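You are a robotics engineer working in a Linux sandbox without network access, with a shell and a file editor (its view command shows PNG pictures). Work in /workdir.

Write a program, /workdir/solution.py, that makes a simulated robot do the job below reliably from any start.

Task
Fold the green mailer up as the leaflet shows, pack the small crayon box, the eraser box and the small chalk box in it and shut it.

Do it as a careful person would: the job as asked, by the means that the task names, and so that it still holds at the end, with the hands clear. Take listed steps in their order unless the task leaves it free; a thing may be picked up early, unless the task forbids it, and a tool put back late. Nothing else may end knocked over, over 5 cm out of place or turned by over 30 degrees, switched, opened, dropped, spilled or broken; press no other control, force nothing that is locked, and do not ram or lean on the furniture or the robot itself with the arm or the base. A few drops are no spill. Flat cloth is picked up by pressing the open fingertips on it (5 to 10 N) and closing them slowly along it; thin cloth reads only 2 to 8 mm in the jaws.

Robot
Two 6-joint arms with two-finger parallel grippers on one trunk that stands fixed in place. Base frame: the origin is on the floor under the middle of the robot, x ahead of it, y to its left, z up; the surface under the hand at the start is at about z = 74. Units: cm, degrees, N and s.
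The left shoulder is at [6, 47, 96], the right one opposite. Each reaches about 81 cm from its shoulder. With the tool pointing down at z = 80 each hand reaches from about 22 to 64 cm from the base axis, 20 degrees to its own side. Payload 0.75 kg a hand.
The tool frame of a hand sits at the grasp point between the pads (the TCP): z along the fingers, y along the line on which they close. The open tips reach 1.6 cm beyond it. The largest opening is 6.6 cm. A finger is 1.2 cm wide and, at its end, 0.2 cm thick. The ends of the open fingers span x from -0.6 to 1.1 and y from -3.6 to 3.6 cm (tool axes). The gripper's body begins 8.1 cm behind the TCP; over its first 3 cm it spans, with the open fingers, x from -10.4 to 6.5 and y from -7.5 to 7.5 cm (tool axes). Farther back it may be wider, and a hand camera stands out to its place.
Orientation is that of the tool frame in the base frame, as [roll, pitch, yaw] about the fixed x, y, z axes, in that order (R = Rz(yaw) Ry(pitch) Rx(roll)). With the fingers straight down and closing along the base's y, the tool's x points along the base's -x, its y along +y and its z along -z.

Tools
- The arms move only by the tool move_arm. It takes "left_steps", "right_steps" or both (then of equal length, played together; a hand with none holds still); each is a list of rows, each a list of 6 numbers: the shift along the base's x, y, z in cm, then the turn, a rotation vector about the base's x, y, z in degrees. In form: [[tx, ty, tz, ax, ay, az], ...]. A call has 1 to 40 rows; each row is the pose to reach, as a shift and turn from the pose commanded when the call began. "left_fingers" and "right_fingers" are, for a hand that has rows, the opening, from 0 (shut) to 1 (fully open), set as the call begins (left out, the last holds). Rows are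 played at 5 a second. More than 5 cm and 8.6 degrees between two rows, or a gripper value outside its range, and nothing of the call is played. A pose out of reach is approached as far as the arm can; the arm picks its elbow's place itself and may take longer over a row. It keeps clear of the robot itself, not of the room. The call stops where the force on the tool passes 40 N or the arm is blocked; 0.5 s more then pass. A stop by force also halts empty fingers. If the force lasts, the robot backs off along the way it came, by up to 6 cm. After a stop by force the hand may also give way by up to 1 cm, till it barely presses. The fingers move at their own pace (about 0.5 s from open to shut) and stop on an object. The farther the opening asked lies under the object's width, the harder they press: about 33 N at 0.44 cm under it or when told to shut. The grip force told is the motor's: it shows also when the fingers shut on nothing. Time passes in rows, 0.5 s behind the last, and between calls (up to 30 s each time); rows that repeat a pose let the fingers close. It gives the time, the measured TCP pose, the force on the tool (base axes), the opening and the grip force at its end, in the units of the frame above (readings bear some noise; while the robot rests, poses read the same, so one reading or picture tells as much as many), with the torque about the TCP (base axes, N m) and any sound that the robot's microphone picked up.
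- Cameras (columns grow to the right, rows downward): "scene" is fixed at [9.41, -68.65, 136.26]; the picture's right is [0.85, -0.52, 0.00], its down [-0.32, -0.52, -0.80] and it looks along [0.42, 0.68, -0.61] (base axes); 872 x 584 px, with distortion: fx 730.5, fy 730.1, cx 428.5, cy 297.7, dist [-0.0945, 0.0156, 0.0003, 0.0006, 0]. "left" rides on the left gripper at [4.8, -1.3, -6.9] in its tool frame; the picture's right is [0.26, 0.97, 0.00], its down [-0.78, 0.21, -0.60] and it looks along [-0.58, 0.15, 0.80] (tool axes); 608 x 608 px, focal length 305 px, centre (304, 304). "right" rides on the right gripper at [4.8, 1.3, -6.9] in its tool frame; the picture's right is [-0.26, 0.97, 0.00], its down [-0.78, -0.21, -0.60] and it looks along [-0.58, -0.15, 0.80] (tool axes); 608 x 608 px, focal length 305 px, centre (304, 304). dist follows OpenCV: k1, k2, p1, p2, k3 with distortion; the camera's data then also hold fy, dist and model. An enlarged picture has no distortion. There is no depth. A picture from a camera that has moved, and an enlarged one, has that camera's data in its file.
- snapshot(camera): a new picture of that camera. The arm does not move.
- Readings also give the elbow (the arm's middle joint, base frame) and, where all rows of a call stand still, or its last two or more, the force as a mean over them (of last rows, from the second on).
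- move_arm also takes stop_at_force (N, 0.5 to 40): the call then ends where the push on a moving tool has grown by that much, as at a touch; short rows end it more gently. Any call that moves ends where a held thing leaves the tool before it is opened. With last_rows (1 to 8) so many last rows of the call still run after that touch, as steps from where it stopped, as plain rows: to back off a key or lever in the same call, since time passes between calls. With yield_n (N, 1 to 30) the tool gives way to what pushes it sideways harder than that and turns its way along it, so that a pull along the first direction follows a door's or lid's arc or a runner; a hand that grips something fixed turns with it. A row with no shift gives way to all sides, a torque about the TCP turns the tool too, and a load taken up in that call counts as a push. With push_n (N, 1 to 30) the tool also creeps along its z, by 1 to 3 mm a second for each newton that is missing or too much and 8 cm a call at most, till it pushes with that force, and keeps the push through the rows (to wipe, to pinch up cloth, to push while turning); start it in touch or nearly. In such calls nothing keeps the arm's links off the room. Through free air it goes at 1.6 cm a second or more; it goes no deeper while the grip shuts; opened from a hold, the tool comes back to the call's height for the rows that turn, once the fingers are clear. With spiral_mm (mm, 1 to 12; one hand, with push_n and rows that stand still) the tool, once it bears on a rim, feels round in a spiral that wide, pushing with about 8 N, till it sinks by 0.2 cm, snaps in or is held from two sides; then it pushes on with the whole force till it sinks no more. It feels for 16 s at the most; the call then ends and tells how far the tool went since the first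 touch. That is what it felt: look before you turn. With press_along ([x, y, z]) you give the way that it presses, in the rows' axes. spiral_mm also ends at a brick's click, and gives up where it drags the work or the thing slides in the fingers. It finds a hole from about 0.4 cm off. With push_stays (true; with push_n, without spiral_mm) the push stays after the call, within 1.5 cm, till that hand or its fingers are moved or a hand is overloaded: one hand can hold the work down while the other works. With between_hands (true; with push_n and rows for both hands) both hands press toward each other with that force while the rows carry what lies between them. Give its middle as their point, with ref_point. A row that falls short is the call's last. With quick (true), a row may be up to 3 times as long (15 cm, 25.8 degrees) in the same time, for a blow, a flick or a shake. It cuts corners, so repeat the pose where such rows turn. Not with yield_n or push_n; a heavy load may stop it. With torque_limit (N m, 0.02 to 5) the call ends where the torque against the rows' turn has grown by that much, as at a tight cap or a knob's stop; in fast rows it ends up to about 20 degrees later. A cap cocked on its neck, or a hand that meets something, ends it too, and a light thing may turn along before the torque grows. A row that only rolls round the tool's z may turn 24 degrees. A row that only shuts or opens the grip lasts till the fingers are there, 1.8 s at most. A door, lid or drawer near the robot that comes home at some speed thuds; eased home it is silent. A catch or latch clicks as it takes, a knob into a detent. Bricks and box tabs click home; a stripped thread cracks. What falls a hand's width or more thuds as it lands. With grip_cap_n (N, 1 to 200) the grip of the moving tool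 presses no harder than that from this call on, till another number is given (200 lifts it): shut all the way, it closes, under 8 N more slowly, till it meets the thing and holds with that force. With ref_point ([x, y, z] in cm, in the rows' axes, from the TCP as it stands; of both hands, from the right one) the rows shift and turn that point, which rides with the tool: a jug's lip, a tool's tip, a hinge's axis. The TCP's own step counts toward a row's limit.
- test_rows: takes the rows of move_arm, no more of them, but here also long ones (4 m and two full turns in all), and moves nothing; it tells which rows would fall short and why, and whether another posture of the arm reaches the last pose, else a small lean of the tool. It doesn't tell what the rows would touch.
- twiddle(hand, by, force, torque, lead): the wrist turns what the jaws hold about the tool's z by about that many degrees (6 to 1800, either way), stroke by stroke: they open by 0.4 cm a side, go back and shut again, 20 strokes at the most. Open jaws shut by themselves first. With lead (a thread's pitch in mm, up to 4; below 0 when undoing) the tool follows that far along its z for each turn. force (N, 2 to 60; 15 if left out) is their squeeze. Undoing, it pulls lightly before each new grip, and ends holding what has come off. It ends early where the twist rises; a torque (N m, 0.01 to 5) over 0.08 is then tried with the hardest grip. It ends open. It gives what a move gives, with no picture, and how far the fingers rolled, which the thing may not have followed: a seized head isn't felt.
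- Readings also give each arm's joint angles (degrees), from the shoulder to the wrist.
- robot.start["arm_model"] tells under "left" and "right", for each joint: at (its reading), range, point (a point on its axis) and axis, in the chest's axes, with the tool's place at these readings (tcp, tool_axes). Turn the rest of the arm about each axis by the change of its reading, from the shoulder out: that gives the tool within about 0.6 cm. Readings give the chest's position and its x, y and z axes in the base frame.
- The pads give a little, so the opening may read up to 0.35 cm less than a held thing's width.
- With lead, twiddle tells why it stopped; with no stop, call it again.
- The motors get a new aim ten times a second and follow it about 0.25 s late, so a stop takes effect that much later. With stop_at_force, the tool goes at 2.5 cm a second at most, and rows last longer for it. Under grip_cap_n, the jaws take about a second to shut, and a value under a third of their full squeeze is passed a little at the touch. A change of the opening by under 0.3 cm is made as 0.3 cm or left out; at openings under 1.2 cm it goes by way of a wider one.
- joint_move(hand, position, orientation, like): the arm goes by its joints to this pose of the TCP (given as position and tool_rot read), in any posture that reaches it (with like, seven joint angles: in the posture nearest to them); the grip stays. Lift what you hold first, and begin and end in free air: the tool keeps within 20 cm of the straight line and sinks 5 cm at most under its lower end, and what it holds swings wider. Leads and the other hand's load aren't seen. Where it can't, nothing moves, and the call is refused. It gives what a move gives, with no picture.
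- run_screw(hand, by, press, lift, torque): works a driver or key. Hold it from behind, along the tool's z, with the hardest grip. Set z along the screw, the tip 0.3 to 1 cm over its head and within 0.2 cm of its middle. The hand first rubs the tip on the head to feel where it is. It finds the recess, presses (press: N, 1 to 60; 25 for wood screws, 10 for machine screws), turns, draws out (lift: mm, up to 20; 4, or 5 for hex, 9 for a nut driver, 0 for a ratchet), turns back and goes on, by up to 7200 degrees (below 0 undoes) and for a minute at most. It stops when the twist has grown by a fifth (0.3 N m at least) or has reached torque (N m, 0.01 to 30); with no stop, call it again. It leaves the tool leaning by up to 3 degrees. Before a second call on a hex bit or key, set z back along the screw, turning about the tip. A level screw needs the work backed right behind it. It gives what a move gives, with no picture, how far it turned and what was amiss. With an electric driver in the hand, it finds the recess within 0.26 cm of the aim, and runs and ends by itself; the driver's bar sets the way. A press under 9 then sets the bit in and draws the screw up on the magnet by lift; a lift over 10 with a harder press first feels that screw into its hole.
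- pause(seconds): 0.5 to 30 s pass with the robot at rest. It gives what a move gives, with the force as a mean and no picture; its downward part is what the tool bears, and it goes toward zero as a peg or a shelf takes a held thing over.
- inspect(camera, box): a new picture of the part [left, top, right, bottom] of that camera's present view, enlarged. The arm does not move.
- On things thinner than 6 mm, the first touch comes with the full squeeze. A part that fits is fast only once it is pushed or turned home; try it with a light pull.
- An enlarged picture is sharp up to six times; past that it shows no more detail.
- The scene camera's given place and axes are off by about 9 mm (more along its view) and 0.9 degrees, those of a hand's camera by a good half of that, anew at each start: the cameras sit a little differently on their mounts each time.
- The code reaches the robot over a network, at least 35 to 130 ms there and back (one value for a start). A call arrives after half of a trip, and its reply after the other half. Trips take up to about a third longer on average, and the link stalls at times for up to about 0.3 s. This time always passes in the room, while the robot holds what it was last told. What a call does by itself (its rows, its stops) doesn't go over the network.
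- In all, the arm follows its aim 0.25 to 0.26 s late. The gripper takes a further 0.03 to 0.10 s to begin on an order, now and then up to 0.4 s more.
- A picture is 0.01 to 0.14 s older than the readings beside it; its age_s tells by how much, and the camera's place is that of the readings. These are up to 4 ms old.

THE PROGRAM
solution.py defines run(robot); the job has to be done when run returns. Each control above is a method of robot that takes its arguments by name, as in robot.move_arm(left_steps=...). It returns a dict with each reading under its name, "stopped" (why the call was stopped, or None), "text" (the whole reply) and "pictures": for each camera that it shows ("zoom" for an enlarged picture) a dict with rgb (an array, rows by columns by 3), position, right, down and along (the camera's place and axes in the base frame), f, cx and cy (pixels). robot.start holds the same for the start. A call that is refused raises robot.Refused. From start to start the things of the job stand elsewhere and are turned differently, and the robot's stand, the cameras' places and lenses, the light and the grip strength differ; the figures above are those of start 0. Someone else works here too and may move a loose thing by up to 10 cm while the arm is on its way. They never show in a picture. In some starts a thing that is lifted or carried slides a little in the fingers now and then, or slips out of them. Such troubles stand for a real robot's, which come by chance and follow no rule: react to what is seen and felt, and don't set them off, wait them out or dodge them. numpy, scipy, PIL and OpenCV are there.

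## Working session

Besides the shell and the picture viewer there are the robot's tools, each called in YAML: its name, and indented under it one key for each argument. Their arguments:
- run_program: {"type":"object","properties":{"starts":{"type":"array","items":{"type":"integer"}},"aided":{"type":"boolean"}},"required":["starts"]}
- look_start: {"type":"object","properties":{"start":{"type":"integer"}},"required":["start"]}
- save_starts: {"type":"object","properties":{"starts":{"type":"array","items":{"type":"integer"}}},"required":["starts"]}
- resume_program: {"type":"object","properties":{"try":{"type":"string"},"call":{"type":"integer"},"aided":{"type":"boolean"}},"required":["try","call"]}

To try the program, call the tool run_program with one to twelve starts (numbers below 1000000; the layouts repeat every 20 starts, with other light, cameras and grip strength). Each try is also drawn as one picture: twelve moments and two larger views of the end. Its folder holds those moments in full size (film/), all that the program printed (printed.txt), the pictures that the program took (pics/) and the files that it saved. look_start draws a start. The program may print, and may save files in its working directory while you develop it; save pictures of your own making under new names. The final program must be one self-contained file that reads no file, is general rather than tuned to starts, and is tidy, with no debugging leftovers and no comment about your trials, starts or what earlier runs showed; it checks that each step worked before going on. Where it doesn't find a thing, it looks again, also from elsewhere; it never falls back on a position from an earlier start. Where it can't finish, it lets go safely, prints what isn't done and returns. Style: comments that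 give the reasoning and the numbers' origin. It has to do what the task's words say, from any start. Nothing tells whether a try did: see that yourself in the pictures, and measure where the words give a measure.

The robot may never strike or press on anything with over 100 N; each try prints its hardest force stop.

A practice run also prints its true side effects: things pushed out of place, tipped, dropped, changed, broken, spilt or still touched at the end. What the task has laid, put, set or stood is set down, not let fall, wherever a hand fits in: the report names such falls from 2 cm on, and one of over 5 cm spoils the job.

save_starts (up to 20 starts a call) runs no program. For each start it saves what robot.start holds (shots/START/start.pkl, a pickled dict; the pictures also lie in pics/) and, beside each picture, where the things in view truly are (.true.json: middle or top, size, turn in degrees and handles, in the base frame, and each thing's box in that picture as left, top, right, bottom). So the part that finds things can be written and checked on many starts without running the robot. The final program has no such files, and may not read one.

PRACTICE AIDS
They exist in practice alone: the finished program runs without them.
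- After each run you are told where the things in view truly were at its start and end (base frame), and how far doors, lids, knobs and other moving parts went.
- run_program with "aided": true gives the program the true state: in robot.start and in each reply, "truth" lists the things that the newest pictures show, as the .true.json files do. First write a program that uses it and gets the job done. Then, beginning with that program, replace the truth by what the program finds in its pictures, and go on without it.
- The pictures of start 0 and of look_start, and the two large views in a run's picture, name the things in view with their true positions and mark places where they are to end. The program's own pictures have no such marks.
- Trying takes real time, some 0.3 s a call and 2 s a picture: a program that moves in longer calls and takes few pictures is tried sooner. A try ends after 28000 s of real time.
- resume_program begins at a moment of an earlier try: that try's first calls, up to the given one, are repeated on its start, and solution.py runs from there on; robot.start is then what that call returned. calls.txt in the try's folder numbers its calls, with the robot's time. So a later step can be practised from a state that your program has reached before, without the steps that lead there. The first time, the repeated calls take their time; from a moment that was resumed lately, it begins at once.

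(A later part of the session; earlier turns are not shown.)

```bash
cd /workdir; cat src/i_sides.py src/g_work.py
```

```text
from h_walls import *

# ----------------------------------------------------------------------------------------------
# Ears and side walls: one hand holds the mailer, the other works at its own end
# ----------------------------------------------------------------------------------------------

# For each wall's ear: the hand's lean, the height of the push, and (ear's angle, hand's turn) on the way.
EAR_PATHS = {"back": (50, 1.3, ((-25, 15), (0, 15), (45, 10), (90, 0), (115, -6), (136, -12))),
             "front": (30, 2.3, ((-25, 10), (0, 10), (45, 5), (90, 0), (115, 0), (134, 0), (146, 0)))}


def ear_name(wall, side):
    return "ear" + wall[0].upper() + END[side]


def ear_push(side, wall, wall_angle, angle, yaw):
    """The fingertips keep 2.1 cm up, or they could catch the edge of the flat side flap, over which they pass."""
    lean, height, _ = EAR_PATHS[wall]
    toward, ear = 1 if wall == "back" else -1, ear_name(wall, "right")
    x, y, z = folded({wall: wall_angle, ear: angle})[ear]((9 + 3.7, toward * (5.15 + height), -0.55))
    return sided(side, Pose((x, y, max(z, 2.1)), rz(toward * yaw) @ ry(lean) @ CAM_RIGHT))


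def ears_under(work, side, least):
    """The walls whose ear is folded by less than that. Ears hardly show in the outline,
    but from WATCH their cut top edges are brown lines on green."""
    view, x, angles = work.view(side), np.linspace(10.2, 13.4, 17), np.arange(0, 111, 3)
    for wall in EAR_PATHS:
        ear = ear_name(wall, side)
        y = np.interp(x, (9.0, 11.27, 13.73), (10.66, 10.52, 9.08)) * (1 if wall == "back" else -1)
        edge = np.c_[-SIDE[side] * x, y, 0 * x]
        lines = [line_on_green(view, (work.box @ folded({**work.angles, ear: a})[ear])(edge)) for a in angles]
        work.angles[ear] = float(angles[np.argmax(lines)]) if max(lines) > 0.05 else 0.0
        log("ear", ear, work.angles[ear], max(lines))
    return [wall for wall in EAR_PATHS if work.angles[ear_name(wall, side)] < least]


def fold_ears(work, side):
    """Shut fingers push each ear to 135 degrees, from where it springs back to about 76.
    Under 60 degrees it would stand in the side wall's way like a strut."""
    for _ in range(3):
        # The mailer is turned so that the working wrist stays clear of its stops and of its straight pose.
        work.hold(OTHER[side], "front", on_table(33, -20.3, -95 if side == "left" else -88))
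        work.approach(side, sided(side, WATCH), FULL_OPENING, "back")
        for wall in ears_under(work, side, 68):
            path = [ear_push(side, wall, work.angles[wall], *k) for k in EAR_PATHS[wall][2]]
            work.go({side: work.route(side, backed(path[0], 6)) + path[:1]}, {side: 0}, free=True)
            work.go({side: path[1:]}, step=1.5)
            caught = np.linalg.norm(work.lag(side, 3)) > 2
            work.go({side: path[-1].shifted(work.lag(side, 0.8))}, rest=0 if caught else SETTING_ROWS)
            work.go({side: path[4:1:-1] + [backed(path[2], 8)]}, step=1.5, free=True)
            if caught:
                break
            work.angles[ear_name(wall, side)] = 0.58 * EAR_PATHS[wall][2][-1][0]
        work.watch(side)
        work.look()
        if not ears_under(work, side, 59):
            return
        # The mailer may have slid or tilted in the holding fingers, so they take it anew.
        work.let_go()
    raise Trouble(f"the {side} ears do not stay in")


def raise_flap(work, side):
    """The holding hand tips the mailer by 9 degrees, so that a finger gets under the flap. That finger stands
    the outer wall up and bends the rest over its top. It pushes close to the top, so that the first of the two
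    creases there takes the fold: only then will the inner wall reach down to its slot."""
    holder, end = OTHER[side], END[side]

    def under(x, z):
        return sided(side, finger_at((x, -1.5, z), ry(45) @ CAM_FRONT, opening, (1, 0, 0)))

    if work.angles["top" + end] < 15:
        # The fingertip stays at nearly one spot of the flap: sliding down it, it would buckle the flap.
        opening, entry, way_back = FULL_OPENING, (18, 1.9), [(7.4, 7.7), (9.3, 8.4), (13, 7.5), (19, 8)]
        arc = [(9.3 + r * cos(a), r * sin(a)) for a, r in ((18, 8.8), (38, 8.6), (55, 8.4), (72, 8.3), (88, 8.3))]
        arc += [(9.3 - 2.7 * sin(a), 5.84 + 2.7 * cos(a)) for a in (25, 50, 75, 96)]
    else:
        # A crease that has been bent is soft and would yield before the wall rises: shut fingers push the wall itself.
        opening, entry, way_back = 0, (14, 1.3), [(14, 5), (19, 8)]
        arc = [(9.6 + 4.7 * cos(a), 4.7 * sin(a)) for a in (22, 45, 70, 94)]
    work.approach(side, under(24, 8), opening, "front")
    level, edge = work.at(holder), vec(-9.3, 0, 0)
    tipped = sided(side, Pose(edge, ry(-9)) @ Pose(-edge) @ sided(side, level.shifted(0, 0, 0.5)))
    work.go({holder: tipped, side: under(24.5, 2.6)}, step=1.5)
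    work.go({side: under(*entry)}, step=1.5)
    work.go({holder: level, side: under(*arc[0])}, step=1)
    work.go({side: [under(*k) for k in arc[1:]]}, step=1.5)
    work.go({side: under(*arc[-1]).shifted(work.lag(side, 0.5) * (1, 0, 1))}, rest=SETTING_ROWS)
    work.go({side: [under(*k) for k in way_back]}, step=2.5, free=True)
    work.angles.update({"outer" + end: 50, "top" + end: 55, "inner" + end: 8})
    work.watch(side)
    work.look("front", *(name + end for name in ("outer", "top", "inner")))


def astride(side, x, z, opening=FULL_OPENING, lean=0, roll=0, finger=-1):
    """The fingers on both sides of the side wall, placed by the inner (-1) or the outer (1) one. A hand that
    leans has to roll as well, or its wrist would meet its stop. Tipped to the front by 4 degrees,
    it keeps its camera 1 cm off the edge of the lid's wing."""
    point = (x, -2.1 - (finger > 0) * roll / 18, z)
    return sided(side, finger_at(point, rx(4) @ ry(lean) @ rz(-roll) @ CAM_BACK, opening, (finger, 0, 0)))


def lay_over(work, side):
    """The inner finger pushes on the flap, so that the outer wall stands up and the rest lies over the ears."""
    rest, top, inner = (work.angles[name + END[side]] for name in ("outer", "top", "inner"))

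    def on_inner(outer, lean, roll):
        x, _, z = folded(dict(outerR=outer, topR=top, innerR=inner))["innerR"]((19.0, 0, -0.3))
        return astride(side, x, z, lean=lean, roll=roll)

    start = on_inner(rest - 25, 8, 24)
    work.travel(side, start.shifted(-2 * SIDE[side], 0, 2), FULL_OPENING)
    path = [start, on_inner(rest, 8, 15), on_inner(rest / 2 + 48, 5, 0), on_inner(96, 5, 0), astride(side, 5.9, 4.9, lean=6)]
    work.go({side: path}, step=1.5)


def lay_over_curled(work, side):
    """A flap that has sprung out again stays curled, and pressing on it would drag the ears along.
    So the outer finger stands the wall up, while the inner one passes over the flap."""
    x, _, z = folded(dict(outerR=work.angles["outer" + END[side]]))["outerR"]((15.14, 0, 0))
    start, nearly = (astride(side, *k, lean=20, roll=27, finger=1) for k in ((x + 0.7, z - 0.7), (10.6, 4.6)))
    work.travel(side, start.shifted(0, 0, 4), FULL_OPENING)
    work.go({side: [start, nearly]}, step=1)
    work.go({side: astride(side, 9.4, 4.6, 3.9, 14, 14, finger=1)}, {side: 3.9}, step=1)


def clamp(work, side):
    """The jaws press the inner wall against the outer one; both and the ears between them then read 0.85 cm.
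    Its tab drags on the bottom and has to rise by 0.4 cm: so they grip low, and rock to lift the inner pad."""
    hand = work.hands[side]
    for _ in range(4):
        height = 0.9 + np.clip(work.lag(side, 2)[2], -0.5, 0)
        work.go({side: astride(side, 8.45, height, 0.85, -5)}, {side: 0}, step=1, rest=3, grip_cap_n=200)
        if hand.opening > 1.15:
            work.go({side: astride(side, 8.45, 1.0, 0.85, 7)}, step=1, rest=2)
        if not 1.15 < hand.opening < 3:
            break
        work.go({side: astride(side, 8.45, height, 0.85, 0)}, {side: hand.opening + 0.8}, step=1, rest=2)
    return 0.6 < hand.opening <= 1.15


def draw_down(work, side):
    """With a light grip the pads slide down the two walls, and take the inner one along till its tab clicks."""
    hand = work.hands[side]
    work.go({side: astride(side, 8.45, 0.9 - hand.depth(14), 0.85, -5)}, {side: 0}, step=0.5, rest=3, grip_cap_n=10)
    for squeeze in (12, 18):
        if "click" in work.heard:
            return
        work.go({side: astride(side, 8.45, 0.9, 0.85)}, {side: 1.6}, step=1, rest=2)
        work.go({side: astride(side, 8.45, 2.0, 0.85, 4)}, step=1)
        work.go({side: work.at(side)}, {side: 0}, rest=5, grip_cap_n=squeeze)
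        work.go({side: astride(side, 8.45, 1.2 - hand.depth(1.4 * squeeze), 0.85, -6)}, step=0.5, rest=2)


def roll_flap(work, side):
    """The inner finger pushes the inner wall down inside, and the jaws clamp it and draw it home."""
    end, hand = END[side], work.hands[side]
    (lay_over_curled if side in work.curled else lay_over)(work, side)
    work.curled.add(side)
    work.go({side: [astride(side, 5.9, 4.6, 3.9, 3), astride(side, 6.1, 1.6, 3.9)]}, {side: 3.9}, step=1)
    work.go({side: astride(side, 6.9, 0.9, 2.8, -5)}, {side: 2.8}, step=1)
    if clamp(work, side):
        draw_down(work, side)
    work.go({side: work.tip(side)}, {side: hand.opening + 2.2}, step=1, rest=2, grip_cap_n=200)
    work.go({side: [astride(side, 8.3, 8, 0.85), astride(side, 15, 10, 0.85, 10, 20)]}, free=True)
    work.angles.update({"outer" + end: 90, "top" + end: 80, "inner" + end: 100, "earF" + end: 90, "earB" + end: 90})


def press_home(work, side):
    """A press on the wall's top drives the tab through its slot; it clicks 0.5 cm below the first touch."""
    def above(x, z):
        return sided(side, Pose((x, -1.5, z), ry(50) @ CAM_FRONT))

    work.go({side: work.route(side, above(9, 8.5)) + [above(7.4, 6.3)]}, {side: 0}, free=True)
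    work.go({side: above(7.4, 5.2 - work.hands[side].depth(12))}, step=0.5, rest=2)
    work.go({side: [above(7.4, 6.5), above(9, 8.5)]}, step=1.5, free=True)
    work.angles.update({"top" + END[side]: 88, "inner" + END[side]: 92})


def fold_side(work, side):
    holder, end = OTHER[side], END[side]
    creases = [name + end for name in ("outer", "top", "inner")]
    work.heard = ""
    for _ in range(4):
        if work.angles["outer" + end] < 35:
            work.hold(holder, "lid", on_table(33, -20.3, -93))
            raise_flap(work, side)
            if work.angles["outer" + end] < 35:
                fold_ears(work, side)
                continue
        # With its flap up the mailer can come nearer to the tray, and so into the left arm's reach.
        work.hold(holder, "lid", on_table(33, -20.3, -93) if side == "right" else on_table(35, -10, -90))
        work.approach(side, sided(side, WATCH), 6.6, "front", *creases)
        if 35 <= work.angles["outer" + end] < 80:
            roll_flap(work, side)
            work.watch(side)
            work.look("front", *creases, or_else=[dict(zip(creases, (51, 48, 62)))])
        if work.angles["outer" + end] >= 80:
            press_home(work, side)
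            if "click" in work.heard:
                return
            set_front_upright(work, side)
    raise Trouble(f"the {side} side wall does not click home")


def set_front_upright(work, side):
    """The tab only finds its slot while the front wall stands upright, and that may have sunk outward."""
    def before(y, z):
        return sided(side, Pose((6, y, z), ry(15) @ CAM_BACK))

    work.go({side: work.route(side, before(-8.5, 7.5)) + [before(-8.5, 4.5)]}, {side: 0}, free=True)
    work.go({side: before(-5.7, 4.5)}, step=1, rest=2)
    work.go({side: [before(-8, 4.5), before(-8, 9)]}, step=2, free=True)
    work.angles["front"] = 90
from f_survey import *

# ----------------------------------------------------------------------------------------------
# Working on the mailer. Poses from here on are in the mailer's axes; they are written for the
# right hand and mirrored for the left.
# ----------------------------------------------------------------------------------------------

END = {"left": "L", "right": "R"}

# Fingers straight down, named by the side that the hand's camera is on.
CAM_LEFT, CAM_FRONT, CAM_RIGHT, CAM_BACK = (rz(a) @ DOWN for a in (0, 90, 180, -90))

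# From here a hand's camera has the whole mailer in view, also with the lid upright.
WATCH = Pose((21, 0, 13), ry(25) @ CAM_RIGHT)

# Where a hand takes a panel to hold the mailer (flat coordinates), and the creases' angles then.
GRIPS = {
    "front": (Pose((3.5, -7.75, 0), rx(90) @ ry(28) @ CAM_LEFT), dict(front=84)),
    "lid": (Pose((7.0, 14.15, 0), attitude((-sin(55), -cos(55), 0), (-cos(55), sin(55), 0))), dict(back=92, lid=0)),
    "tuck": (Pose((6.2, 23.73, 0), attitude((-sin(75), -cos(75), 0), (-cos(75), sin(75), 0))), dict(back=90, lid=0, tuck=0)),
}

# A crease gives back a third of its fold, and takes about 5 s to set.
SETTING_ROWS = 24


def sided(side, pose):
    if side == "right":
        return pose
    mirror = np.diag([-1.0, 1, 1])
    return Pose(mirror @ pose.p, mirror @ pose.R @ np.diag([1.0, -1, 1]))


def finger_at(point, R, opening, outward):
    """Tip pose that puts the inner edge of one fingertip on `point`: that of the finger on the `outward` side."""
    y = R[:, 1] * np.sign(R[:, 1] @ np.asarray(outward, float))
    return Pose(np.asarray(point, float) - y * opening / 2, R)


def grip(side, part, angles):
    return sided(side, folded(angles)[part] @ GRIPS[part][0])


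class Work(Rig):
    """The robot and what it believes of the mailer: its pose `box` and its creases' `angles`."""

    def __init__(self, robot):
        super().__init__(robot)
        self.box, self.angles = None, dict.fromkeys(NAMES[1:], 0.0)
        self.cast, self.curled, self.laid = np.zeros(2), set(), set()

    def go(self, paths, fingers=None, **options):
        self.move({s: [self.box @ p for p in (path if isinstance(path, list) else [path])] for s, path in paths.items()},
                  fingers, **options)

    def at(self, side):
        return self.box.inv() @ self.hands[side].aim

    def tip(self, side):
        return self.box.inv() @ self.hands[side].tip

    def lag(self, side, most):
        """By how much a pushing hand stays behind its aim."""
        lag = self.at(side).p - self.tip(side).p
        return lag * min(1, most / (np.linalg.norm(lag) + 1e-9))

    def swing(self, side, start, goal):
        return [self.box.inv() @ p for p in self.hands[side].swing(self.box @ start, self.box @ goal)]

    def route(self, side, goal):
        """Waypoints to `goal` that do all turning beyond the hand's own end of the mailer."""
        def outside(pose):
            x, y, z = sided(side, pose).p
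            return Pose((-SIDE[side] * max(x, 21), max(y, -3), max(z, 11)), pose.R)

        start = outside(self.at(side))
        return [start] + self.swing(side, start, outside(goal)) + [goal]

    def travel(self, side, goal, opening):
        self.go({side: self.route(side, goal)}, {side: opening}, free=True)

    def look(self, *creases, hands=tuple(SIDE), or_else=()):
        """Fits the model anew. The named creases may be far from what was believed, and `or_else` lists
        other sets of angles that the last action may have left. Returns how far the mailer has moved."""
        views, fits = [self.view(c) for c in ("scene", *hands) if c not in self.holding], []
        for other in ({}, *or_else):
            pose, angles = climb(views, self.box, {**self.angles, **other}, creases)
            doubts = {n: 6 if n in creases else 2 for n in angles}
            fits.append(Fit([copy(v) for v in views], pose, angles, (0.6, 0.6, 0.01, 0.01, 0.01, 2), (0.1, 0.2), doubts))
        fit = max(fits, key=lambda f: f.support - len(f.against))
        note(self, views, creases, fits, fit)
        check(fit.support > 80 and fit.agreement > 0.5, "the mailer does not look as it should")
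        moved = vec(1, 0.2) @ self.box.gap(fit.pose)
        self.box, self.angles = on_table(*fit.pose.p[:2], fit.pose.yaw), fit.angles
        return moved

    def approach(self, side, goal, opening, *creases):
        """Goes to `goal`, just short of the work, and looks from there."""
        self.travel(side, goal, opening)
        check(self.look(*creases) < 3, "the mailer has moved")

    def watch(self, *sides):
        self.go({s: self.route(s, sided(s, WATCH)) for s in sides}, dict.fromkeys(sides, FULL_OPENING), free=True)

    def open_and_leave(self, side, opening, distance=8):
        tip = self.tip(side)
        self.holding.pop(side, None)
        self.go({side: tip}, {side: opening}, rest=2, grip_cap_n=200)
        self.go({side: backed(tip, distance)}, step=2, free=True)

    def shut_on_card(self, side, pose):
        """The card reads 0.2 cm between the pads."""
        self.go({side: pose}, {side: 0}, rest=3, grip_cap_n=200)
        check(0.08 < self.hands[side].opening < 0.5, "the fingers missed the card")

    def let_go(self):
        for side, part in list(self.holding.items()):
            if part == "front":
                # Friction keeps the wall up to 11 degrees beyond where it springs to: it is left at the inner end of that band.
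                self.go({side: [grip(side, part, dict(front=a)) for a in (92, 88)]}, step=1)
                self.angles["front"] = 86
            self.open_and_leave(side, 3.5)
            self.watch(side)

    def hold(self, side, part, place):
        """The hand takes the mailer by that panel, slides it to `place` and keeps it down on the table."""
        if self.holding.get(side) != part:
            self.let_go()
            self.approach(side, backed(grip(side, part, self.angles), 8), 3.0 if part == "front" else 5.0, "front", "back")
            pose = grip(side, part, self.angles)
            self.go({side: [backed(pose, 5), pose]}, step=2, free=True)
            self.shut_on_card(side, pose)
            self.holding[side] = part
            if part == "tuck" and self.angles["tuck"] > 30:
                # The spring of a bent tuck outweighs the mailer and would swing it up, so the bend is taken out first.
                back = [grip(side, part, dict(back=90, tuck=a)).shifted(0, 0, -0.35) for a in (30, 0, -35)]
                self.go({side: back}, step=2, rest=SETTING_ROWS)
            self.angles.update(GRIPS[part][1])
            self.go({side: grip(side, part, self.angles).shifted(0, 0, -0.1 - self.hands[side].depth(5))}, step=1)
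        if not near(self.box, place, 1.0, 3):
            in_hand, stops = self.hands[side].tip.inv() @ self.box, [place]
            if side == "right" and self.angles["outerL"] < 35 and abs(wrap(place.yaw - self.box.yaw)) > 4:
                # The flat left flap may end within 1 cm of the tray and would hook it in a turn: that is made farther off.
                stops[:0] = [on_table(p.p[0], place.p[1] - 2.5, p.yaw) for p in (self.box, place)]
            try:
                self.move({side: [stop @ self.at(side) for stop in stops]}, step=2)
            finally:
                box = self.hands[side].tip @ in_hand
                self.box = on_table(*box.p[:2], box.yaw)
            check(self.hands[side].opening > 0.08, "the mailer slipped out of the fingers")

    def withdraw(self):
        """Both hands let go of the mailer and draw back along their fingers, the holding one last."""
        for side in sorted(SIDE, key=lambda s: s in self.holding):
            x, y, z = self.tip(side).p
            if abs(x) < 20 and abs(y) < 27 and z < 22 or z < 6:
                self.open_and_leave(side, max(self.hands[side].opening, 2.5 * (self.hands[side].opening > 0.08)))
            self.holding.pop(side, None)

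    def recover(self):
        """After trouble the hands get clear, and the mailer is looked at afresh."""
        self.withdraw()
        if self.angles["back"] < 20:
            self.move({s: hand.swing(hand.aim, park(s)) for s, hand in self.hands.items()}, free=True)
            blank, share = find_blank([self.view("scene")])
            self.box = blank if share > 0.6 else self.box
        else:
            with suppress(Trouble):
                self.look(*NAMES[1:], hands=())
            self.watch(*SIDE)
        self.look(*NAMES[1:])
```

```bash
cd /workdir; cat dev/mont.py dev/build.py dev/harness_full.py; cat dev/ls dev/lg dev/py; ls runs/115_start307 runs/115_start317; ls runs/115_start307/pics | grep png | tr '\n' ' '
```

```text
import sys,cv2,numpy as np,glob
def mont(files,out,cols=3,w=600):
    ims=[]
    for f in files:
        i=cv2.imread(f) if isinstance(f,str) else f
        i=cv2.resize(i,(w,int(w*i.shape[0]/i.shape[1])),interpolation=cv2.INTER_AREA)
        if isinstance(f,str): cv2.putText(i,f.split('/')[-1][:-4],(4,16),0,0.55,(0,255,255),2)
        ims.append(i)
    rows=[]
    for k in range(0,len(ims),cols):
        r=ims[k:k+cols]; h=max(i.shape[0] for i in r)
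        r=[cv2.copyMakeBorder(i,0,h-i.shape[0],0,0,0) for i in r]+[np.zeros((h,w,3),np.uint8)]*(cols-len(r))
        rows.append(np.hstack(r))
    cv2.imwrite(out,np.vstack(rows))
if __name__=='__main__':
    cols,w=int(sys.argv[1]),int(sys.argv[2]); mont(sys.argv[3:],'/workdir/pics/m.png',cols,w)
import glob,re,ast
HEAD='''"""Folds a roll-end mailer as its leaflet shows, packs three small boxes in it and shuts it.

The mailer is modelled as rigid panels on creases, and that model is fitted to the green outline in the
cameras' pictures before and after each fold. The flat blank also serves as a gauge for the arms' and the
cameras' errors. Creases spring back, so each one is folded beyond its angle and held till it has set.
"""
'''
out=HEAD
for f in sorted(glob.glob('/workdir/src/[a-z]_*.py')):
    lines=[l for l in open(f).read().split('\n') if not re.match(r'from [a-z]_\w+ import \*|\s*(log|note|stop_here)\(',l)]
    out+='\n'.join(lines).strip('\n')+'\n\n\n'
out=out.rstrip('\n')+'\n'
tree=ast.parse(out)
open('/workdir/solution.py','w').write(out)
names=[n.id for n in ast.walk(tree) if isinstance(n,ast.Name) and isinstance(n.ctx,ast.Load)]+[n.attr for n in ast.walk(tree) if isinstance(n,ast.Attribute) and isinstance(n.ctx,ast.Load)]
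defs=[n.name for n in ast.walk(tree) if isinstance(n,(ast.FunctionDef,ast.ClassDef))]+[n.id for n in ast.walk(tree) if isinstance(n,ast.Name) and isinstance(n.ctx,ast.Store)]+[n.attr for n in ast.walk(tree) if isinstance(n,ast.Attribute) and isinstance(n.ctx,ast.Store)]+[a.asname or a.name for n in ast.walk(tree) if isinstance(n,(ast.Import,ast.ImportFrom)) for a in n.names]
print('unused',sorted({d for d in defs if d not in names and not d.startswith('_')}))
import builtins
args=[a.arg for a in ast.walk(tree) if isinstance(a,ast.arg)]+[h.name for h in ast.walk(tree) if isinstance(h,ast.ExceptHandler)]
print('undefined',sorted({n.id for n in ast.walk(tree) if isinstance(n,ast.Name) and n.id not in defs+args and not hasattr(builtins,n.id)}))
top=[n.name for n in tree.body if isinstance(n,(ast.FunctionDef,ast.ClassDef))]+[t.id for n in tree.body if isinstance(n,ast.Assign) for x in n.targets for t in ast.walk(x) if isinstance(t,ast.Name)]
print('twice',{t for t in top if top.count(t)>1})
L=out.split('\n'); print(len(L),'lines; long:',[(i+1,len(l)) for i,l in enumerate(L) if len(l)>130])
import sys; sys.path.insert(0,'/workdir/dev')
from ex import *
def run(robot):
    work=begin(robot,limit=6)
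    try: proceed(work)
    except SystemExit: pass
    zoom(work,80); finish(work)
#!/bin/bash
/workdir/dev/lg 400 $2 | sed -E 's/ (ear|outer|top|inner)[A-Z]+=-?[0-9]+//g; s/ (front|back)=(89|90|91)//g' | cut -c1-${1:-200}
#!/bin/bash
# lg width run-prefix [start]
cd /workdir/runs; d=$(ls -d [0-9]* | tail -1); [ -n "$2" ] && d=$(ls -d $2*_start${3:-*} | head -1); echo $d; sed -E 's/  */ /g; s/\[ /[/g; s/ \]/]/g; s/np.float64//g; s/\. / /g; s/\.\]/]/g; s/-0([] ])/0\1/g; /(lay_in|take|make_room|leave_m)/!s/ (crayon|eraser|chalk|supply)\([^)]*\)//g' $d/log.txt | cut -c1-${1:-230}
#!/bin/bash
cd /tmp; PYTHONPATH=$PYTHONPATH:/workdir/dev python3 "$@"
runs/115_start307:
calls.txt
film
film.png
pics
printed.txt
solution.py

runs/115_start317:
calls.txt
film
film.png
pics
printed.txt
solution.py
000_left.png 000_right.png 000_scene.png 002_scene.png 004_right.png 007_right.png 009_right.png 012_right.png 014_right.png 017_right.png 019_right.png 022_right.png 026_left.png 028_left.png 031_left.png 033_left.png 036_left.png 038_left.png 041_left.png 043_left.png 046_scene.png 049_scene.png 050_left.png 051_right.png 058_scene.png 059_left.png 060_right.png 064_scene.png 065_left.png 066_right.png 081_scene.png 082_left.png 083_right.png 101_scene.png 102_left.png 103_right.png 105_scene.png 106_left.png 107_right.png 114_scene.png 115_left.png 116_right.png 119_scene.png 120_left.png 121_right.png 136_scene.png 137_left.png 138_right.png 153_scene.png 154_left.png 155_right.png 163_scene.png 164_left.png 165_right.png 168_scene.png 169_left.png 170_right.png 187_scene.png 188_left.png 189_right.png 191_scene.png 192_left.png 193_right.png 207_scene.png 208_left.png 209_right.png 211_scene.png 212_left.png 213_right.png 224_scene.png 225_left.png 226_right.png 237_scene.png 238_left.png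 239_right.png 249_scene.png 250_left.png 251_right.png 253_scene.png 254_left.png 255_right.png 261_scene.png 262_left.png 263_left.png 274_scene.png 275_left.png 276_left.png 282_scene.png 283_left.png 284_right.png 290_scene.png 291_right.png 292_right.png 303_scene.png 304_right.png 305_right.png 311_scene.png 312_left.png 313_right.png 319_scene.png 320_right.png 328_scene.png 329_right.png 331_scene.png 332_right.png 342_scene.png 343_right.png 351_scene.png 352_left.png 353_right.png 358_scene.png 359_left.png 367_scene.png 368_left.png 371_scene.png 372_left.png 382_scene.png 383_left.png 389_scene.png 390_left.png 392_left.png 394_left.png 396_left.png 398_left.png 400_left.png 402_left.png 405_left.png 409_left.png 414_scene.png 416_scene.png 417_left.png 418_right.png 420_scene.png 421_left.png 422_right.png 427_scene.png 428_left.png 430_left.png 432_left.png 434_left.png 436_left.png 438_left.png 440_left.png 443_left.png 447_left.png 451_scene.png 453_scene.png 454_left.png 455_right.png 457_scene.png 458_left.png 459_right.png 464_scene.png 465_left.png 467_left.png 469_left.png 471_left.png 473_left.png 475_left.png 477_left.png 480_left.png 484_left.png 488_scene.png 490_scene.png 491_left.png 492_right.png 494_scene.png 495_left.png 496_right.png 501_scene.png 502_left.png 504_left.png 506_left.png 508_left.png 510_left.png 512_left.png 514_left.png 517_left.png 521_left.png 525_scene.png 527_scene.png 528_left.png 529_right.png 531_scene.png 532_left.png 533_right.png 538_scene.png 539_left.png 541_left.png 543_left.png 545_left.png 547_left.png 549_left.png 551_left.png 554_left.png 558_left.png 562_scene.png 564_scene.png 565_left.png 566_right.png 568_scene.png 569_left.png 570_right.png 575_scene.png 576_left.png 578_left.png 580_left.png 582_left.png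 584_left.png 586_left.png 588_left.png 591_left.png 595_left.png 
```

```bash
cd /workdir; cat dev/ex.py | head -120; cat dev/dv.py | head -60; cd runs/115_start307/pics; python3 /workdir/dev/mont.py 4 400 392_left.png 394_left.png 396_left.png 398_left.png 400_left.png 402_left.png 405_left.png 409_left.png; cat 392_left.json | head -c 600
```

```text
from dv import *
import importlib, traceback
for _f in sorted(glob.glob('/workdir/src/[g-z]_*.py')): globals().update({k:v for k,v in vars(importlib.import_module(os.path.basename(_f)[:-3])).items() if not k.startswith('__')})
TN={'front':'front wall','back':'back wall','lid':'lid','tuck':'tuck flap'}
for _e,_s in (('L','left'),('R','right')): TN.update({'earF'+_e:_s+' front ear','earB'+_e:_s+' back ear','outer'+_e:_s+' outer wall','top'+_e:_s+' wall top','inner'+_e:_s+' inner wall','wing'+_e:_s+' lid wing'})
class S: tol=2.5; ang={}; things={}; troubles=0; limit=99; t0=time.time(); inside=False
def ang(name):
    t=tget('green mailer '+name); return t['now'] if t else None
def changed():
    out=[]
    for k,n in TN.items():
        a=ang(n)
        if a is not None and abs(a-S.ang.get(k,0))>S.tol: S.ang[k]=a; out.append(f'{k}={a:.0f}')
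    for t in Dev.truth or []:
        if 'now' not in t and 'centre' in t and t['name'].split()[-1] in ('mailer','box','tray'):
            v=np.r_[t['centre'],t.get('yaw',0)/5,t.get('tilt',0)/5]; n=t['name'].replace('small ','').replace('green ','').split()[0]
            if n not in S.things or np.abs(v-S.things[n]).max()>0.35:
                S.things[n]=v; out.append(f"{n}({t['centre'][0]},{t['centre'][1]},{t['centre'][2]},{t.get('yaw',0):.0f},{t.get('tilt',0):.0f})")
    return ' '.join(out)
def caller():
    for f in traceback.extract_stack()[::-1]:
        if f.name not in ('caller','move','go','logged_move','note','look','travel','approach'): return f'{f.name}:{f.lineno}'
_move=Rig.move
def logged_move(self,paths,fingers=None,**kw):
    self.robot.save()
    try: _move(self,paths,fingers,**kw)
    finally:
        R=self.box.R.T if self.box else np.eye(3); s=[]
        for k in paths:
            h=self.hands[k]
            if not kw.get('free'): s.append(f"{k[0]} e{(R@(h.tip.p-h.aim.p)).round(1)} F{(R@h.force).round(0)} w{h.opening}")
        c=changed()
        if s or c: log(caller(),' | '.join(s),c)
Rig.move=logged_move
def note(work,views,creases,fits,fit):
    t=tget('green mailer'); d=(fit.pose.p[:2]-t['centre'][:2]).round(2) if t else None
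    tr={k:ang(n) for k,n in TN.items()}
    bad={k:(round(fit.angles[k]),round(a)) for k,a in tr.items() if a is not None and (abs(fit.angles[k]-a)>7 or k in creases[:4])}
    log('LOOK',caller(),len(views),fit.support,f'{fit.agreement:.2f}',[f.support-len(f.against) for f in fits] if len(fits)>1 else '','moved',work.box.inv()(fit.pose.p)[:2].round(1),f'{wrap(fit.pose.yaw-work.box.yaw):.0f}',
        'off',d,f"{wrap(fit.pose.yaw-t['yaw']):.1f}" if t else f'at {fit.pose.p[:2]} {fit.pose.yaw:.0f}',bad if t else {k:round(fit.angles[k]) for k in creases})
    os.makedirs('looks',exist_ok=True)
    pickle.dump(dict(cams=[(Dev.n-len(views)+i+1,c) for i,c in enumerate(work.cams[-len(views):])],box=work.box,angles=work.angles,creases=creases,truth=(t,tr),fit=(fit.pose,fit.angles)),open(f'looks/{Dev.n}.pkl','wb'))
builtins.note=note
_view=Rig.view
def logged_view(self,camera):
    v=_view(self,camera); self.cams=getattr(self,'cams',[])[-3:]+[(camera,v.pose)]; return v
Rig.view=logged_view
def stop_here():
    S.troubles+=1
    if S.troubles>S.limit: raise SystemExit('too many troubles')
builtins.stop_here=stop_here
def begin(robot,run=None,n=0,limit=99):
    robot=Dev(robot,n); S.ang={}; S.things={}; S.troubles=0; S.limit=limit; S.t0=time.time()
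    if run is None: rig=Work(robot)
    else:
        rig=load(run,n); rig.robot=robot; rig.__class__=Work
    Dev.obj=rig
    return rig
def finish(rig):
    rig.robot.save(); log('END',changed(),f'{time.time()-S.t0:.0f}s cpu {time.process_time():.0f}',Dev.spent)
def zoom(rig,half=120,at=(0,0,5)):
    v=View(dict(rig.robot.start['pictures']['scene']) if 'scene' in rig.robot.start.get('pictures',{}) else rig.robot.snapshot(camera='scene')['pictures']['scene'])
    u,w=v.project(rig.box(at)); u=np.clip(u,half*1.5,872-half*1.5); w=np.clip(w,half,584-half)
    rig.call('inspect',camera='scene',box=[int(u-half*1.5),int(w-half),int(u+half*1.5),int(w+half)])
builtins.zoom=zoom
def truth_off(name,pose):
    t=tget(name) or tget('small '+name)
    return f"{(pose.p-np.array(t['centre'])+(0,0,0.8)).round(2)} {(pose.yaw-t['yaw'])%180-90:.1f}" if t else None
builtins.truth_off=truth_off
def proceed(work,first=0,last=99):
    for k,step in list(enumerate(STEPS))[first:last+1]:
        work.step=k; log('STEP',k,step[0])
        if not attempt(work,*step): return give_up(work,STEPS[k:])
def resume(robot,cands,limit=3):
    """cands: (run, call, first, last); picks the one whose readings match"""
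    def miss(c):
        w=load(c[0],c[1]); return sum(np.linalg.norm(w.hands[s].reading.p-robot.start[s+'_position']) for s in SIDE)
    c=min(cands,key=miss); work=begin(robot,c[0],c[1],limit); log('RESUME',c,round(miss(c),2))
    vars(work).setdefault('curled',set(c[4:])); vars(work).setdefault('laid',set())
    try: proceed(work,c[2],c[3])
    except SystemExit: pass
    zoom(work,80); finish(work)
def cage_probe(work,pics=False):
    """logs where the right fingertips are, against the true lid and tuck"""
    t=tget('green mailer')
    if not t: return
    box=on_table(*t['centre'][:2],t['yaw']); a=dict(back=ang('back wall'),lid=ang('lid'),tuck=ang('tuck flap'))
    if None in a.values(): return
    P=folded(a); h=work.hands['right']; tip=box.inv()@h.tip
    y=tip.R[:,1]*np.sign(tip.R[1,1])
    on_lid=P['lid'].inv()(tip.p+y*h.opening/2); on_tuck=P['tuck'].inv()(tip.p-y*h.opening/2)
    log('   probe',a,'wings',ang('left lid wing'),ang('right lid wing'),'lidfinger',(on_lid-(0,20.93,-0.14)).round(2),'tuckfinger',(on_tuck-(0,20.93,-0.14)).round(2),'true box in believed',work.box.inv()(box.p)[:2].round(2),f'{wrap(box.yaw-work.box.yaw):.1f}')
    if pics: zoom(work,60,(0,0,9))
"""dev harness: logging, state pickles for resume"""
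import sys, pickle, os, builtins, time, glob
import numpy as np
sys.path.insert(0,'/workdir/src')
np.set_printoptions(precision=2,suppress=True,linewidth=220)
_f=None
def log(*a):
    global _f
    if _f is None: _f=open('log.txt','a')
    if a and a[0]=='STEP': Dev.obj.robot.save(True)
    print(f'[{Dev.n}]',*[f'{x:.2f}' if isinstance(x,(float,np.floating)) else x for x in a],file=_f,flush=True)
builtins.log=log
class Dev:
    spent={}; n=0; obj=None; truth=None; last=None
    def __init__(s,robot,n=0):
        s._r=robot; s.start=robot.start; s.Refused=robot.Refused; Dev.n=n; Dev.obj=None
        global _f; _f=None
        os.makedirs('st',exist_ok=True); Dev.truth=robot.start.get('truth'); Dev.last=robot.start
    def save(s,force=False):
        if Dev.obj is not None and (force or not os.path.exists(f'st/{Dev.n}.pkl')): pickle.dump(Dev.obj,open(f'st/{Dev.n}.pkl','wb'))
    def __reduce__(s): return (type(None),())
    def __getattr__(s,name):
        f=getattr(s._r,name)
        def g(**kw):
            t0=time.time(); r=f(**kw); Dev.n+=1; Dev.spent[name]=Dev.spent.get(name,np.zeros(2))+(1,time.time()-t0)
            if 'truth' in r: Dev.truth=r['truth']
            if 'left_position' in r: Dev.last=r
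            if r.get('stopped'): log('STOPPED',r['stopped'])
            for l in r.get('text','').split('\n'):
                if 'out of reach' in l or 'sound' in l or 'heard' in l: log('NOTE',l[:220])
            with open('texts.txt','a') as t: t.write(f'--- {Dev.n} {name} { {k:v for k,v in kw.items() if "steps" not in k} }\n{r.get("text")}\n')
            return r
        return g
def load(run,n):
    d=sorted(glob.glob(f'/workdir/runs/{run}*'),key=len)[0]
    return pickle.load(open(f'{d}/st/{n}.pkl','rb'))
def tangles():
    return ' '.join(f"{t['name'].replace('green mailer ','').replace('left','L').replace('right','R')}={t['now']}" for t in Dev.truth or [] if 'now' in t)
def tget(name):
    for t in Dev.truth or []:
        if t['name']==name: return t
{"position": [28.65, 18.88, 104.62], "right": [-0.2155, 0.9752, 0.0507], "down": [0.7761, 0.1396, 0.6148], "along": [0.5925, 0.1719, -0.787], "f": 305.2, "cx": 304.0, "cy": 304.0, "age_s": 0.034}
```

View /workdir/pics/m.png

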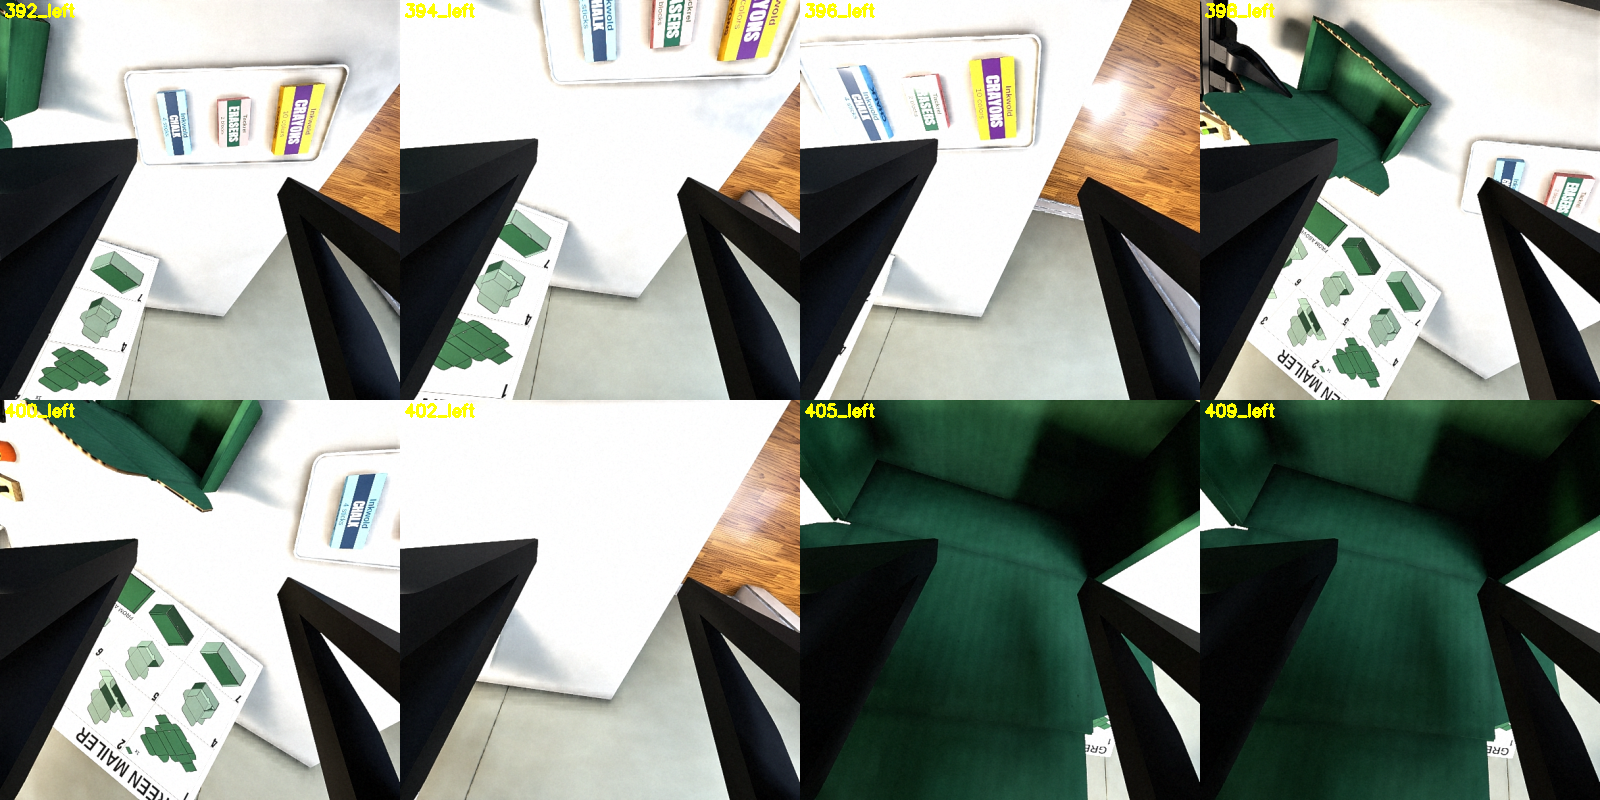

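```bash
cd /workdir; sed -n 1,110p src/c_vision.py; grep -n "def match" -A32 src/c_vision.py; cat dev/t_items.py
```

```text
from b_mailer import *

# ----------------------------------------------------------------------------------------------
# Pictures
# ----------------------------------------------------------------------------------------------

SHRINK = 4


class View:
    """A picture with its camera's pose (x right, y down, z ahead)."""

    def __init__(self, picture):
        u, _, v = np.linalg.svd(np.array([picture["right"], picture["down"], picture["along"]], float).T)
        self.pose = Pose(picture["position"], u @ v)
        self.f = vec(picture["f"], picture.get("fy", picture["f"]))
        self.centre = vec(picture["cx"], picture["cy"]) - 0.5
        self.dist = picture.get("dist")
        self.rgb = np.asarray(picture["rgb"])
        # The tint is the log ratio of red and of blue to green; the 12 grey levels keep the grain of
        # dark parts out of it. `green` is about 0.4 on the card and about 0 on the table in any light.
        soft = cv2.GaussianBlur(self.rgb.astype(np.float32), (0, 0), 0.7)
        self.tint = np.log((soft[..., ::2] + 12) / (soft[..., 1:2] + 12))
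        self.green = -self.tint.max(2)
        self.bright = soft.max(2)
        # Against the light the card is nearly black, yet still green when pooled with its dark neighbours.
        dark = (self.bright < 24).astype(np.float32)[..., None]
        pooled = cv2.GaussianBlur(np.dstack([self.rgb * dark, dark]), (0, 0), 2.5)
        red, green, blue = np.moveaxis(pooled[..., :3] + pooled[..., 3:] + 1e-6, 2, 0)
        self.green = np.where(dark[..., 0], np.maximum(self.green, np.log(green / np.maximum(red, blue)) - 0.1), self.green)
        self.not_green = self.rgb[..., ::2].mean(2, dtype=np.float32)
        # +1 on card, -1 where there is surely none, 0 on dark things: the robot may hide card there.
        self.vote = np.where(self.green > 0.2, 1, np.where((self.green < 0.1) & (self.bright > 90), -1, 0)).astype(np.float32)
        self.coarse = cv2.resize(self.vote, None, fx=1 / SHRINK, fy=1 / SHRINK, interpolation=cv2.INTER_AREA)

    def depth(self, points):
        return (points - self.pose.p) @ self.pose.R[:, 2]

    def project(self, points):
        d = (points - self.pose.p) @ self.pose.R
        xy = d[..., :2] / np.maximum(d[..., 2:], 1e-3)
        if self.dist is not None:
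            r2 = np.minimum(np.sum(xy * xy, -1, keepdims=True), 1.5)
            xy = xy * (1 + self.dist[0] * r2 + self.dist[1] * r2 * r2)
        return xy * self.f + self.centre

    def shows(self, points, rim=4):
        uv = self.project(points)
        size = vec(*self.rgb.shape[1::-1])
        return (self.depth(points) > 2) & np.all((uv > rim) & (uv < size - 1 - rim), -1)


def sample(image, uv, outside=0.0):
    return map_coordinates(image, [uv[..., 1], uv[..., 0]], order=1, cval=outside)


def sharpest_rise(image, uv, normal, offset):
    """Sub-pixel place of the rise in `image` within 2.5 px of the offset along the normal."""
    e = np.arange(-2.5, 2.6, 0.5)
    profile = sample(image, uv[:, None] + (offset[:, None] + e)[..., None] * normal[:, None])
    rise = np.maximum(np.diff(profile, axis=1), 0) ** 2 + 1e-6
    return offset + rise @ (e[1:] - 0.25) / rise.sum(1)


def line_on_green(view, points):
    """By how much (0 to 0.3) a thin line within 4 px of these points is less green than what lies on both its sides."""
    uv = view.project(points)
    normal = np.gradient(uv, axis=0)[:, ::-1] * [1, -1]
    normal /= np.linalg.norm(normal, axis=1)[:, None] + 1e-12
    green = np.minimum(sample(view.green, uv[:, None] + np.arange(-10, 11)[None, :, None] * normal[:, None]), 0.35)
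    return np.clip(np.minimum(green[:, :-12], green[:, 12:]) - green[:, 6:-6], 0, 0.3).mean(0).max()


def contour(view, poses):
    """Points on the panels' edges as the view sees them: panel, place, pixel, outward normal in the
    picture, and how far along the ray just outside of the edge another panel lies (1 = at the edge)."""
    panel = EDGES[:, 0].astype(int)
    R = np.array([poses[n].R for n in NAMES])[panel]
    P = np.einsum("nij,nj->ni", R[:, :, :2], EDGES[:, 1:3]) + np.array([poses[n].p for n in NAMES])[panel]
    along = np.einsum("nij,nj->ni", R[:, :, :2], EDGES[:, 3:5])
    out = np.cross(along, P - view.pose.p)
    out *= (np.sign(np.sum(out * np.cross(along, R[:, :, 2]), 1)) / np.linalg.norm(out, axis=1))[:, None]
    P = P + R[:, :, 2] * (CARD / 2 * np.sign(np.sum(out * R[:, :, 2], 1)))[:, None]
    seen = view.shows(P)
    panel, P, along, out = panel[seen], P[seen], along[seen], out[seen]
    uv = view.project(P)
    normal = (view.project(P + 0.01 * along) - uv)[:, ::-1] * [1, -1]
    outward = np.sign(np.sum(normal * (view.project(P + 0.01 * out) - uv), 1))
    normal *= (outward / (np.linalg.norm(normal, axis=1) + 1e-12))[:, None]
    hits = ray_hits(poses, view.pose.p, P + 0.3 * out - view.pose.p)
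    hits[np.arange(len(P)), panel] = np.inf
    return panel, P, uv, normal, hits.min(1, initial=np.inf)


def overlap(views, pose, angles):
    """The sum of the views' votes inside the mailer's silhouette: a coarse but far-reaching measure of fit."""
    panels = [(pose @ p)(np.pad(PANELS[n]["outline"], ((0, 0), (0, 1)))) for n, p in folded(angles).items()]
    total = 0.0
    for view in views:
        mask = np.zeros(view.coarse.shape, np.uint8)
        for P in panels:
            d = view.depth(P) - 1
            if d.min() < 0:
                P = [c for p, q, a, b in zip(P, np.roll(P, -1, 0), d, np.roll(d, -1))
                     for c in [p] * int(a > 0) + [p + (q - p) * a / (a - b + 1e-9)] * int(a * b < 0)]
            if len(P) > 2:
                uv = (view.project(np.array(P)) + 0.5) / SHRINK - 0.5
                cv2.fillPoly(mask, [np.round(uv * 16).astype(np.int32)], 1, shift=4)
        total += view.coarse[mask > 0].sum()
    return total
225:def match(views, votes, height, outlines, yaws):
226-    """Lays the views' votes (+1 for, -1 against) on a 0.5 cm map at that height and tries the outlines
227-    on it everywhere. Returns the best pose, and the share of the outlines that had a vote for it."""
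228-    cell, x0, y0 = 0.5, -15.0, -85.0
229-    half = int(np.linalg.norm(np.vstack(outlines), axis=1).max() / cell) + 4
230-    Y, X = np.meshgrid(np.arange(y0, 75, cell), np.arange(x0, 100, cell))
231-    P = np.stack([X, Y, np.full_like(X, height)], -1)
232-    # At a grazing angle, upright things would smear far over the map.
233-    steep = [np.linalg.norm(P - v.pose.p, axis=2) < 2.5 * (v.pose.p[2] - height) for v in views]
234-    laid = np.array([ok * v.shows(P) * sample(vote, v.project(P)) for v, vote, ok in zip(views, votes, steep)], np.float32)
235-    total, best = np.clip(laid.sum(0), -1, 1), (-np.inf,)
236-    for yaw in yaws:
237-        shape = np.zeros((2 * half + 1, 2 * half + 1), np.uint8)
238-        for outline in outlines:
239-            corners = (outline @ rz(yaw)[:2, :2].T / cell + half)[:, ::-1]
240-            cv2.fillPoly(shape, [np.round(corners * 16).astype(np.int32)], 1, shift=4)
241-        rim = cv2.dilate(shape, np.ones((9, 9), np.uint8)) - shape
242-        _, score, _, (j, i) = cv2.minMaxLoc(cv2.matchTemplate(total, shape - np.float32(0.5) * rim, cv2.TM_CCORR))
243-        if score > best[0]:
244-            share = np.mean(laid[:, i:i + len(shape), j:j + len(shape)].max(0)[shape > 0] > 0)
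245-            best = (score, on_table(x0 + (i + half) * cell, y0 + (j + half) * cell, yaw), share)
246-    return best[1:]
247-
248-
249-def find_blank(views):
250-    votes = [np.where(v.green > 0.22, 1.0, -1.0 * (v.bright > 70)) for v in views]
251-    return match(views, votes, TABLE + CARD, [p["outline"] for p in PANELS.values()], range(-180, 180, 4))
252-
253-
254-def find_fingertips(views, tip, opening):
255-    """Corrects `tip`, the fingertips' pose in a hand camera's frame, on the open fingers' outline.
256-    The fingers are what stays dark in all views while the room behind them changes."""
257-    view = views[0]
from vw import *
from j_items import *
import time
def drawbox(img,view,item,pose,col=(0,0,255)):
    uv=view.project(pose(CUBE*item.size))
    for a,b in [(0,1),(1,2),(2,3),(3,0),(4,5),(5,6),(6,7),(7,4),(0,4),(1,5),(2,6),(3,7)]: cv2.line(img,tuple(np.round(uv[a]*16).astype(int)),tuple(np.round(uv[b]*16).astype(int)),col,1,cv2.LINE_AA,4)
    return uv
if __name__=='__main__':
  tiles=[]
  for s in range(20):
    v=loadview(f'/workdir/shots/{s}/pics/000_left.png'); cast=table_tint(v); img=v.rgb[...,::-1].copy(); out=[]; t0=time.time(); U=[]
    T={t['name'].replace('small ',''):t for t in json.load(open(f'/workdir/shots/{s}/pics/000_left.true.json'))['things']}
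    for it in ITEMS:
        p,sh=ItemViews(it,[v],cast).find(); U.append(drawbox(img,v,it,p)); t=T.get(it.name)
        out.append(f"{sh:.2f} {(p.p[:2]-t['centre'][:2]).round(1)} z{p.p[2]:.1f} {(p.yaw-t['yaw'])%180-90:.0f}" if t else f'{sh:.2f} none')
    print(s,*out,f'{time.time()-t0:.1f}s',sep=' | ')
    b=np.vstack(U); c=(b.min(0)+b.max(0))/2; h=(b.max(0)-b.min(0)).max()/2+10
    tiles.append(cv2.warpAffine(img,np.array([[140/h,0,140-c[0]*140/h],[0,140/h,140-c[1]*140/h]]),(280,280)))
  cv2.imwrite('/workdir/pics/m.png',np.vstack([np.hstack(tiles[i:i+5]) for i in range(0,20,5)]))
```

```bash
cd /workdir; ls runs/115_start317/pics | grep png | sed 's/.png//' | tr '\n' ' ' | cut -c900-3600; python3 - <<'E'
import cv2,numpy as np
i=cv2.imread('/workdir/runs/115_start307/pics/392_left.png')
print(i[180:190:3,322:392:3,::-1].mean(0).round().astype(int).tolist())
print(i[150:160:3,235:295:3,::-1].mean(0).round().astype(int).tolist())
i=cv2.imread('/workdir/runs/115_start307/pics/396_left.png')
print(i[140:150:3,150:225:3,::-1].mean(0).round().astype(int).tolist())
E
```

```text
303_scene 304_right 306_scene 307_right 327_scene 328_right 330_scene 331_right 351_scene 352_right 354_scene 355_right 375_scene 376_right 379_scene 381_scene 382_left 383_right 385_scene 386_left 387_right 393_scene 394_right 414_scene 415_right 417_scene 418_right 438_scene 439_right 441_scene 442_right 462_scene 463_right 465_scene 466_right 485_scene 486_right 489_scene 491_scene 492_left 493_right 495_scene 496_left 497_right 503_scene 504_right 523_scene 524_right 526_scene 527_right 546_scene 547_right 549_scene 550_right 569_scene 570_right 572_scene 573_right 592_scene 593_right 596_scene 598_scene 599_left 600_right 602_scene 603_left 604_right 610_scene 611_right 620_scene 622_scene 623_left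 624_right 626_scene 627_left 628_right 634_scene 635_right 645_scene 646_right 648_scene 649_right 657_scene 658_right 660_scene 661_right 671_scene 672_right 674_scene 675_right 683_scene 684_right 686_scene 687_right 697_scene 698_right 701_scene 702_right 710_scene 711_right 714_scene 715_right 725_scene 726_right 729_scene 731_scene 732_left 733_right 735_scene 736_left 737_right 743_scene 744_right 752_scene 753_right 755_scene 756_right 766_scene 767_right 770_scene 771_right 779_scene 780_right 783_scene 784_right 794_scene 795_right 798_scene 799_right 807_scene 808_right 811_scene 812_right 822_scene 823_right 825_scene 826_right 834_scene 835_right 837_scene 838_right 848_scene 849_right 
[[243, 225, 206], [228, 206, 187], [197, 175, 155], [124, 74, 66], [255, 240, 237], [255, 255, 250], [229, 225, 221], [253, 248, 245], [54, 100, 80], [242, 250, 248], [224, 229, 228], [200, 209, 206], [237, 244, 242], [233, 244, 240], [76, 99, 84], [253, 244, 242], [177, 170, 161], [190, 180, 173], [254, 242, 242], [215, 204, 208], [218, 214, 218], [239, 232, 232], [252, 246, 244], [253, 253, 252]]
[[233, 220, 201], [209, 204, 190], [242, 255, 255], [240, 255, 255], [237, 255, 255], [243, 255, 255], [86, 110, 140], [89, 112, 146], [88, 111, 146], [88, 110, 146], [84, 108, 142], [76, 99, 127], [236, 254, 255], [232, 254, 254], [228, 254, 254], [224, 255, 255], [139, 182, 208], [177, 186, 196], [205, 213, 220], [231, 234, 238]]
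[[254, 254, 254], [253, 253, 253], [254, 254, 250], [252, 249, 235], [254, 254, 253], [243, 242, 240], [254, 254, 252], [254, 254, 252], [231, 238, 231], [162, 190, 171], [230, 237, 233], [233, 236, 234], [226, 233, 229], [223, 231, 226], [228, 236, 232], [196, 217, 198], [226, 233, 228], [255, 255, 254], [254, 254, 249], [214, 216, 210], [255, 254, 254], [233, 194, 197], [169, 98, 100], [161, 138, 143], [177, 174, 177]]
```

```bash
cd /workdir; ls runs/115_start317/pics | grep png | sed 's/.png//' | tr '\n' ' ' | cut -c450-950; cd runs/115_start317/pics; ls *_right.png | awk -F_ '$1>240 && $1<380' | tr '\n' ' '; python3 /workdir/dev/mont.py 5 360 $(ls *_right.png | awk -F_ '$1>235 && $1<380' | tail -15)
```

```text
ft 116_right 132_scene 133_left 134_right 149_scene 150_left 151_right 154_scene 155_left 156_right 173_scene 174_left 175_right 187_scene 188_left 189_right 199_scene 200_left 201_right 203_scene 204_left 205_right 211_scene 212_left 213_left 224_scene 225_left 226_left 233_scene 234_left 235_right 241_scene 242_right 243_right 254_scene 255_right 256_right 262_scene 263_left 264_right 270_scene 271_right 279_scene 280_right 282_scene 283_right 303_scene 304_right 306_scene 307_right 327_scene 3
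242_right.png 243_right.png 255_right.png 256_right.png 264_right.png 271_right.png 280_right.png 283_right.png 304_right.png 307_right.png 328_right.png 331_right.png 352_right.png 355_right.png 376_right.png 
```

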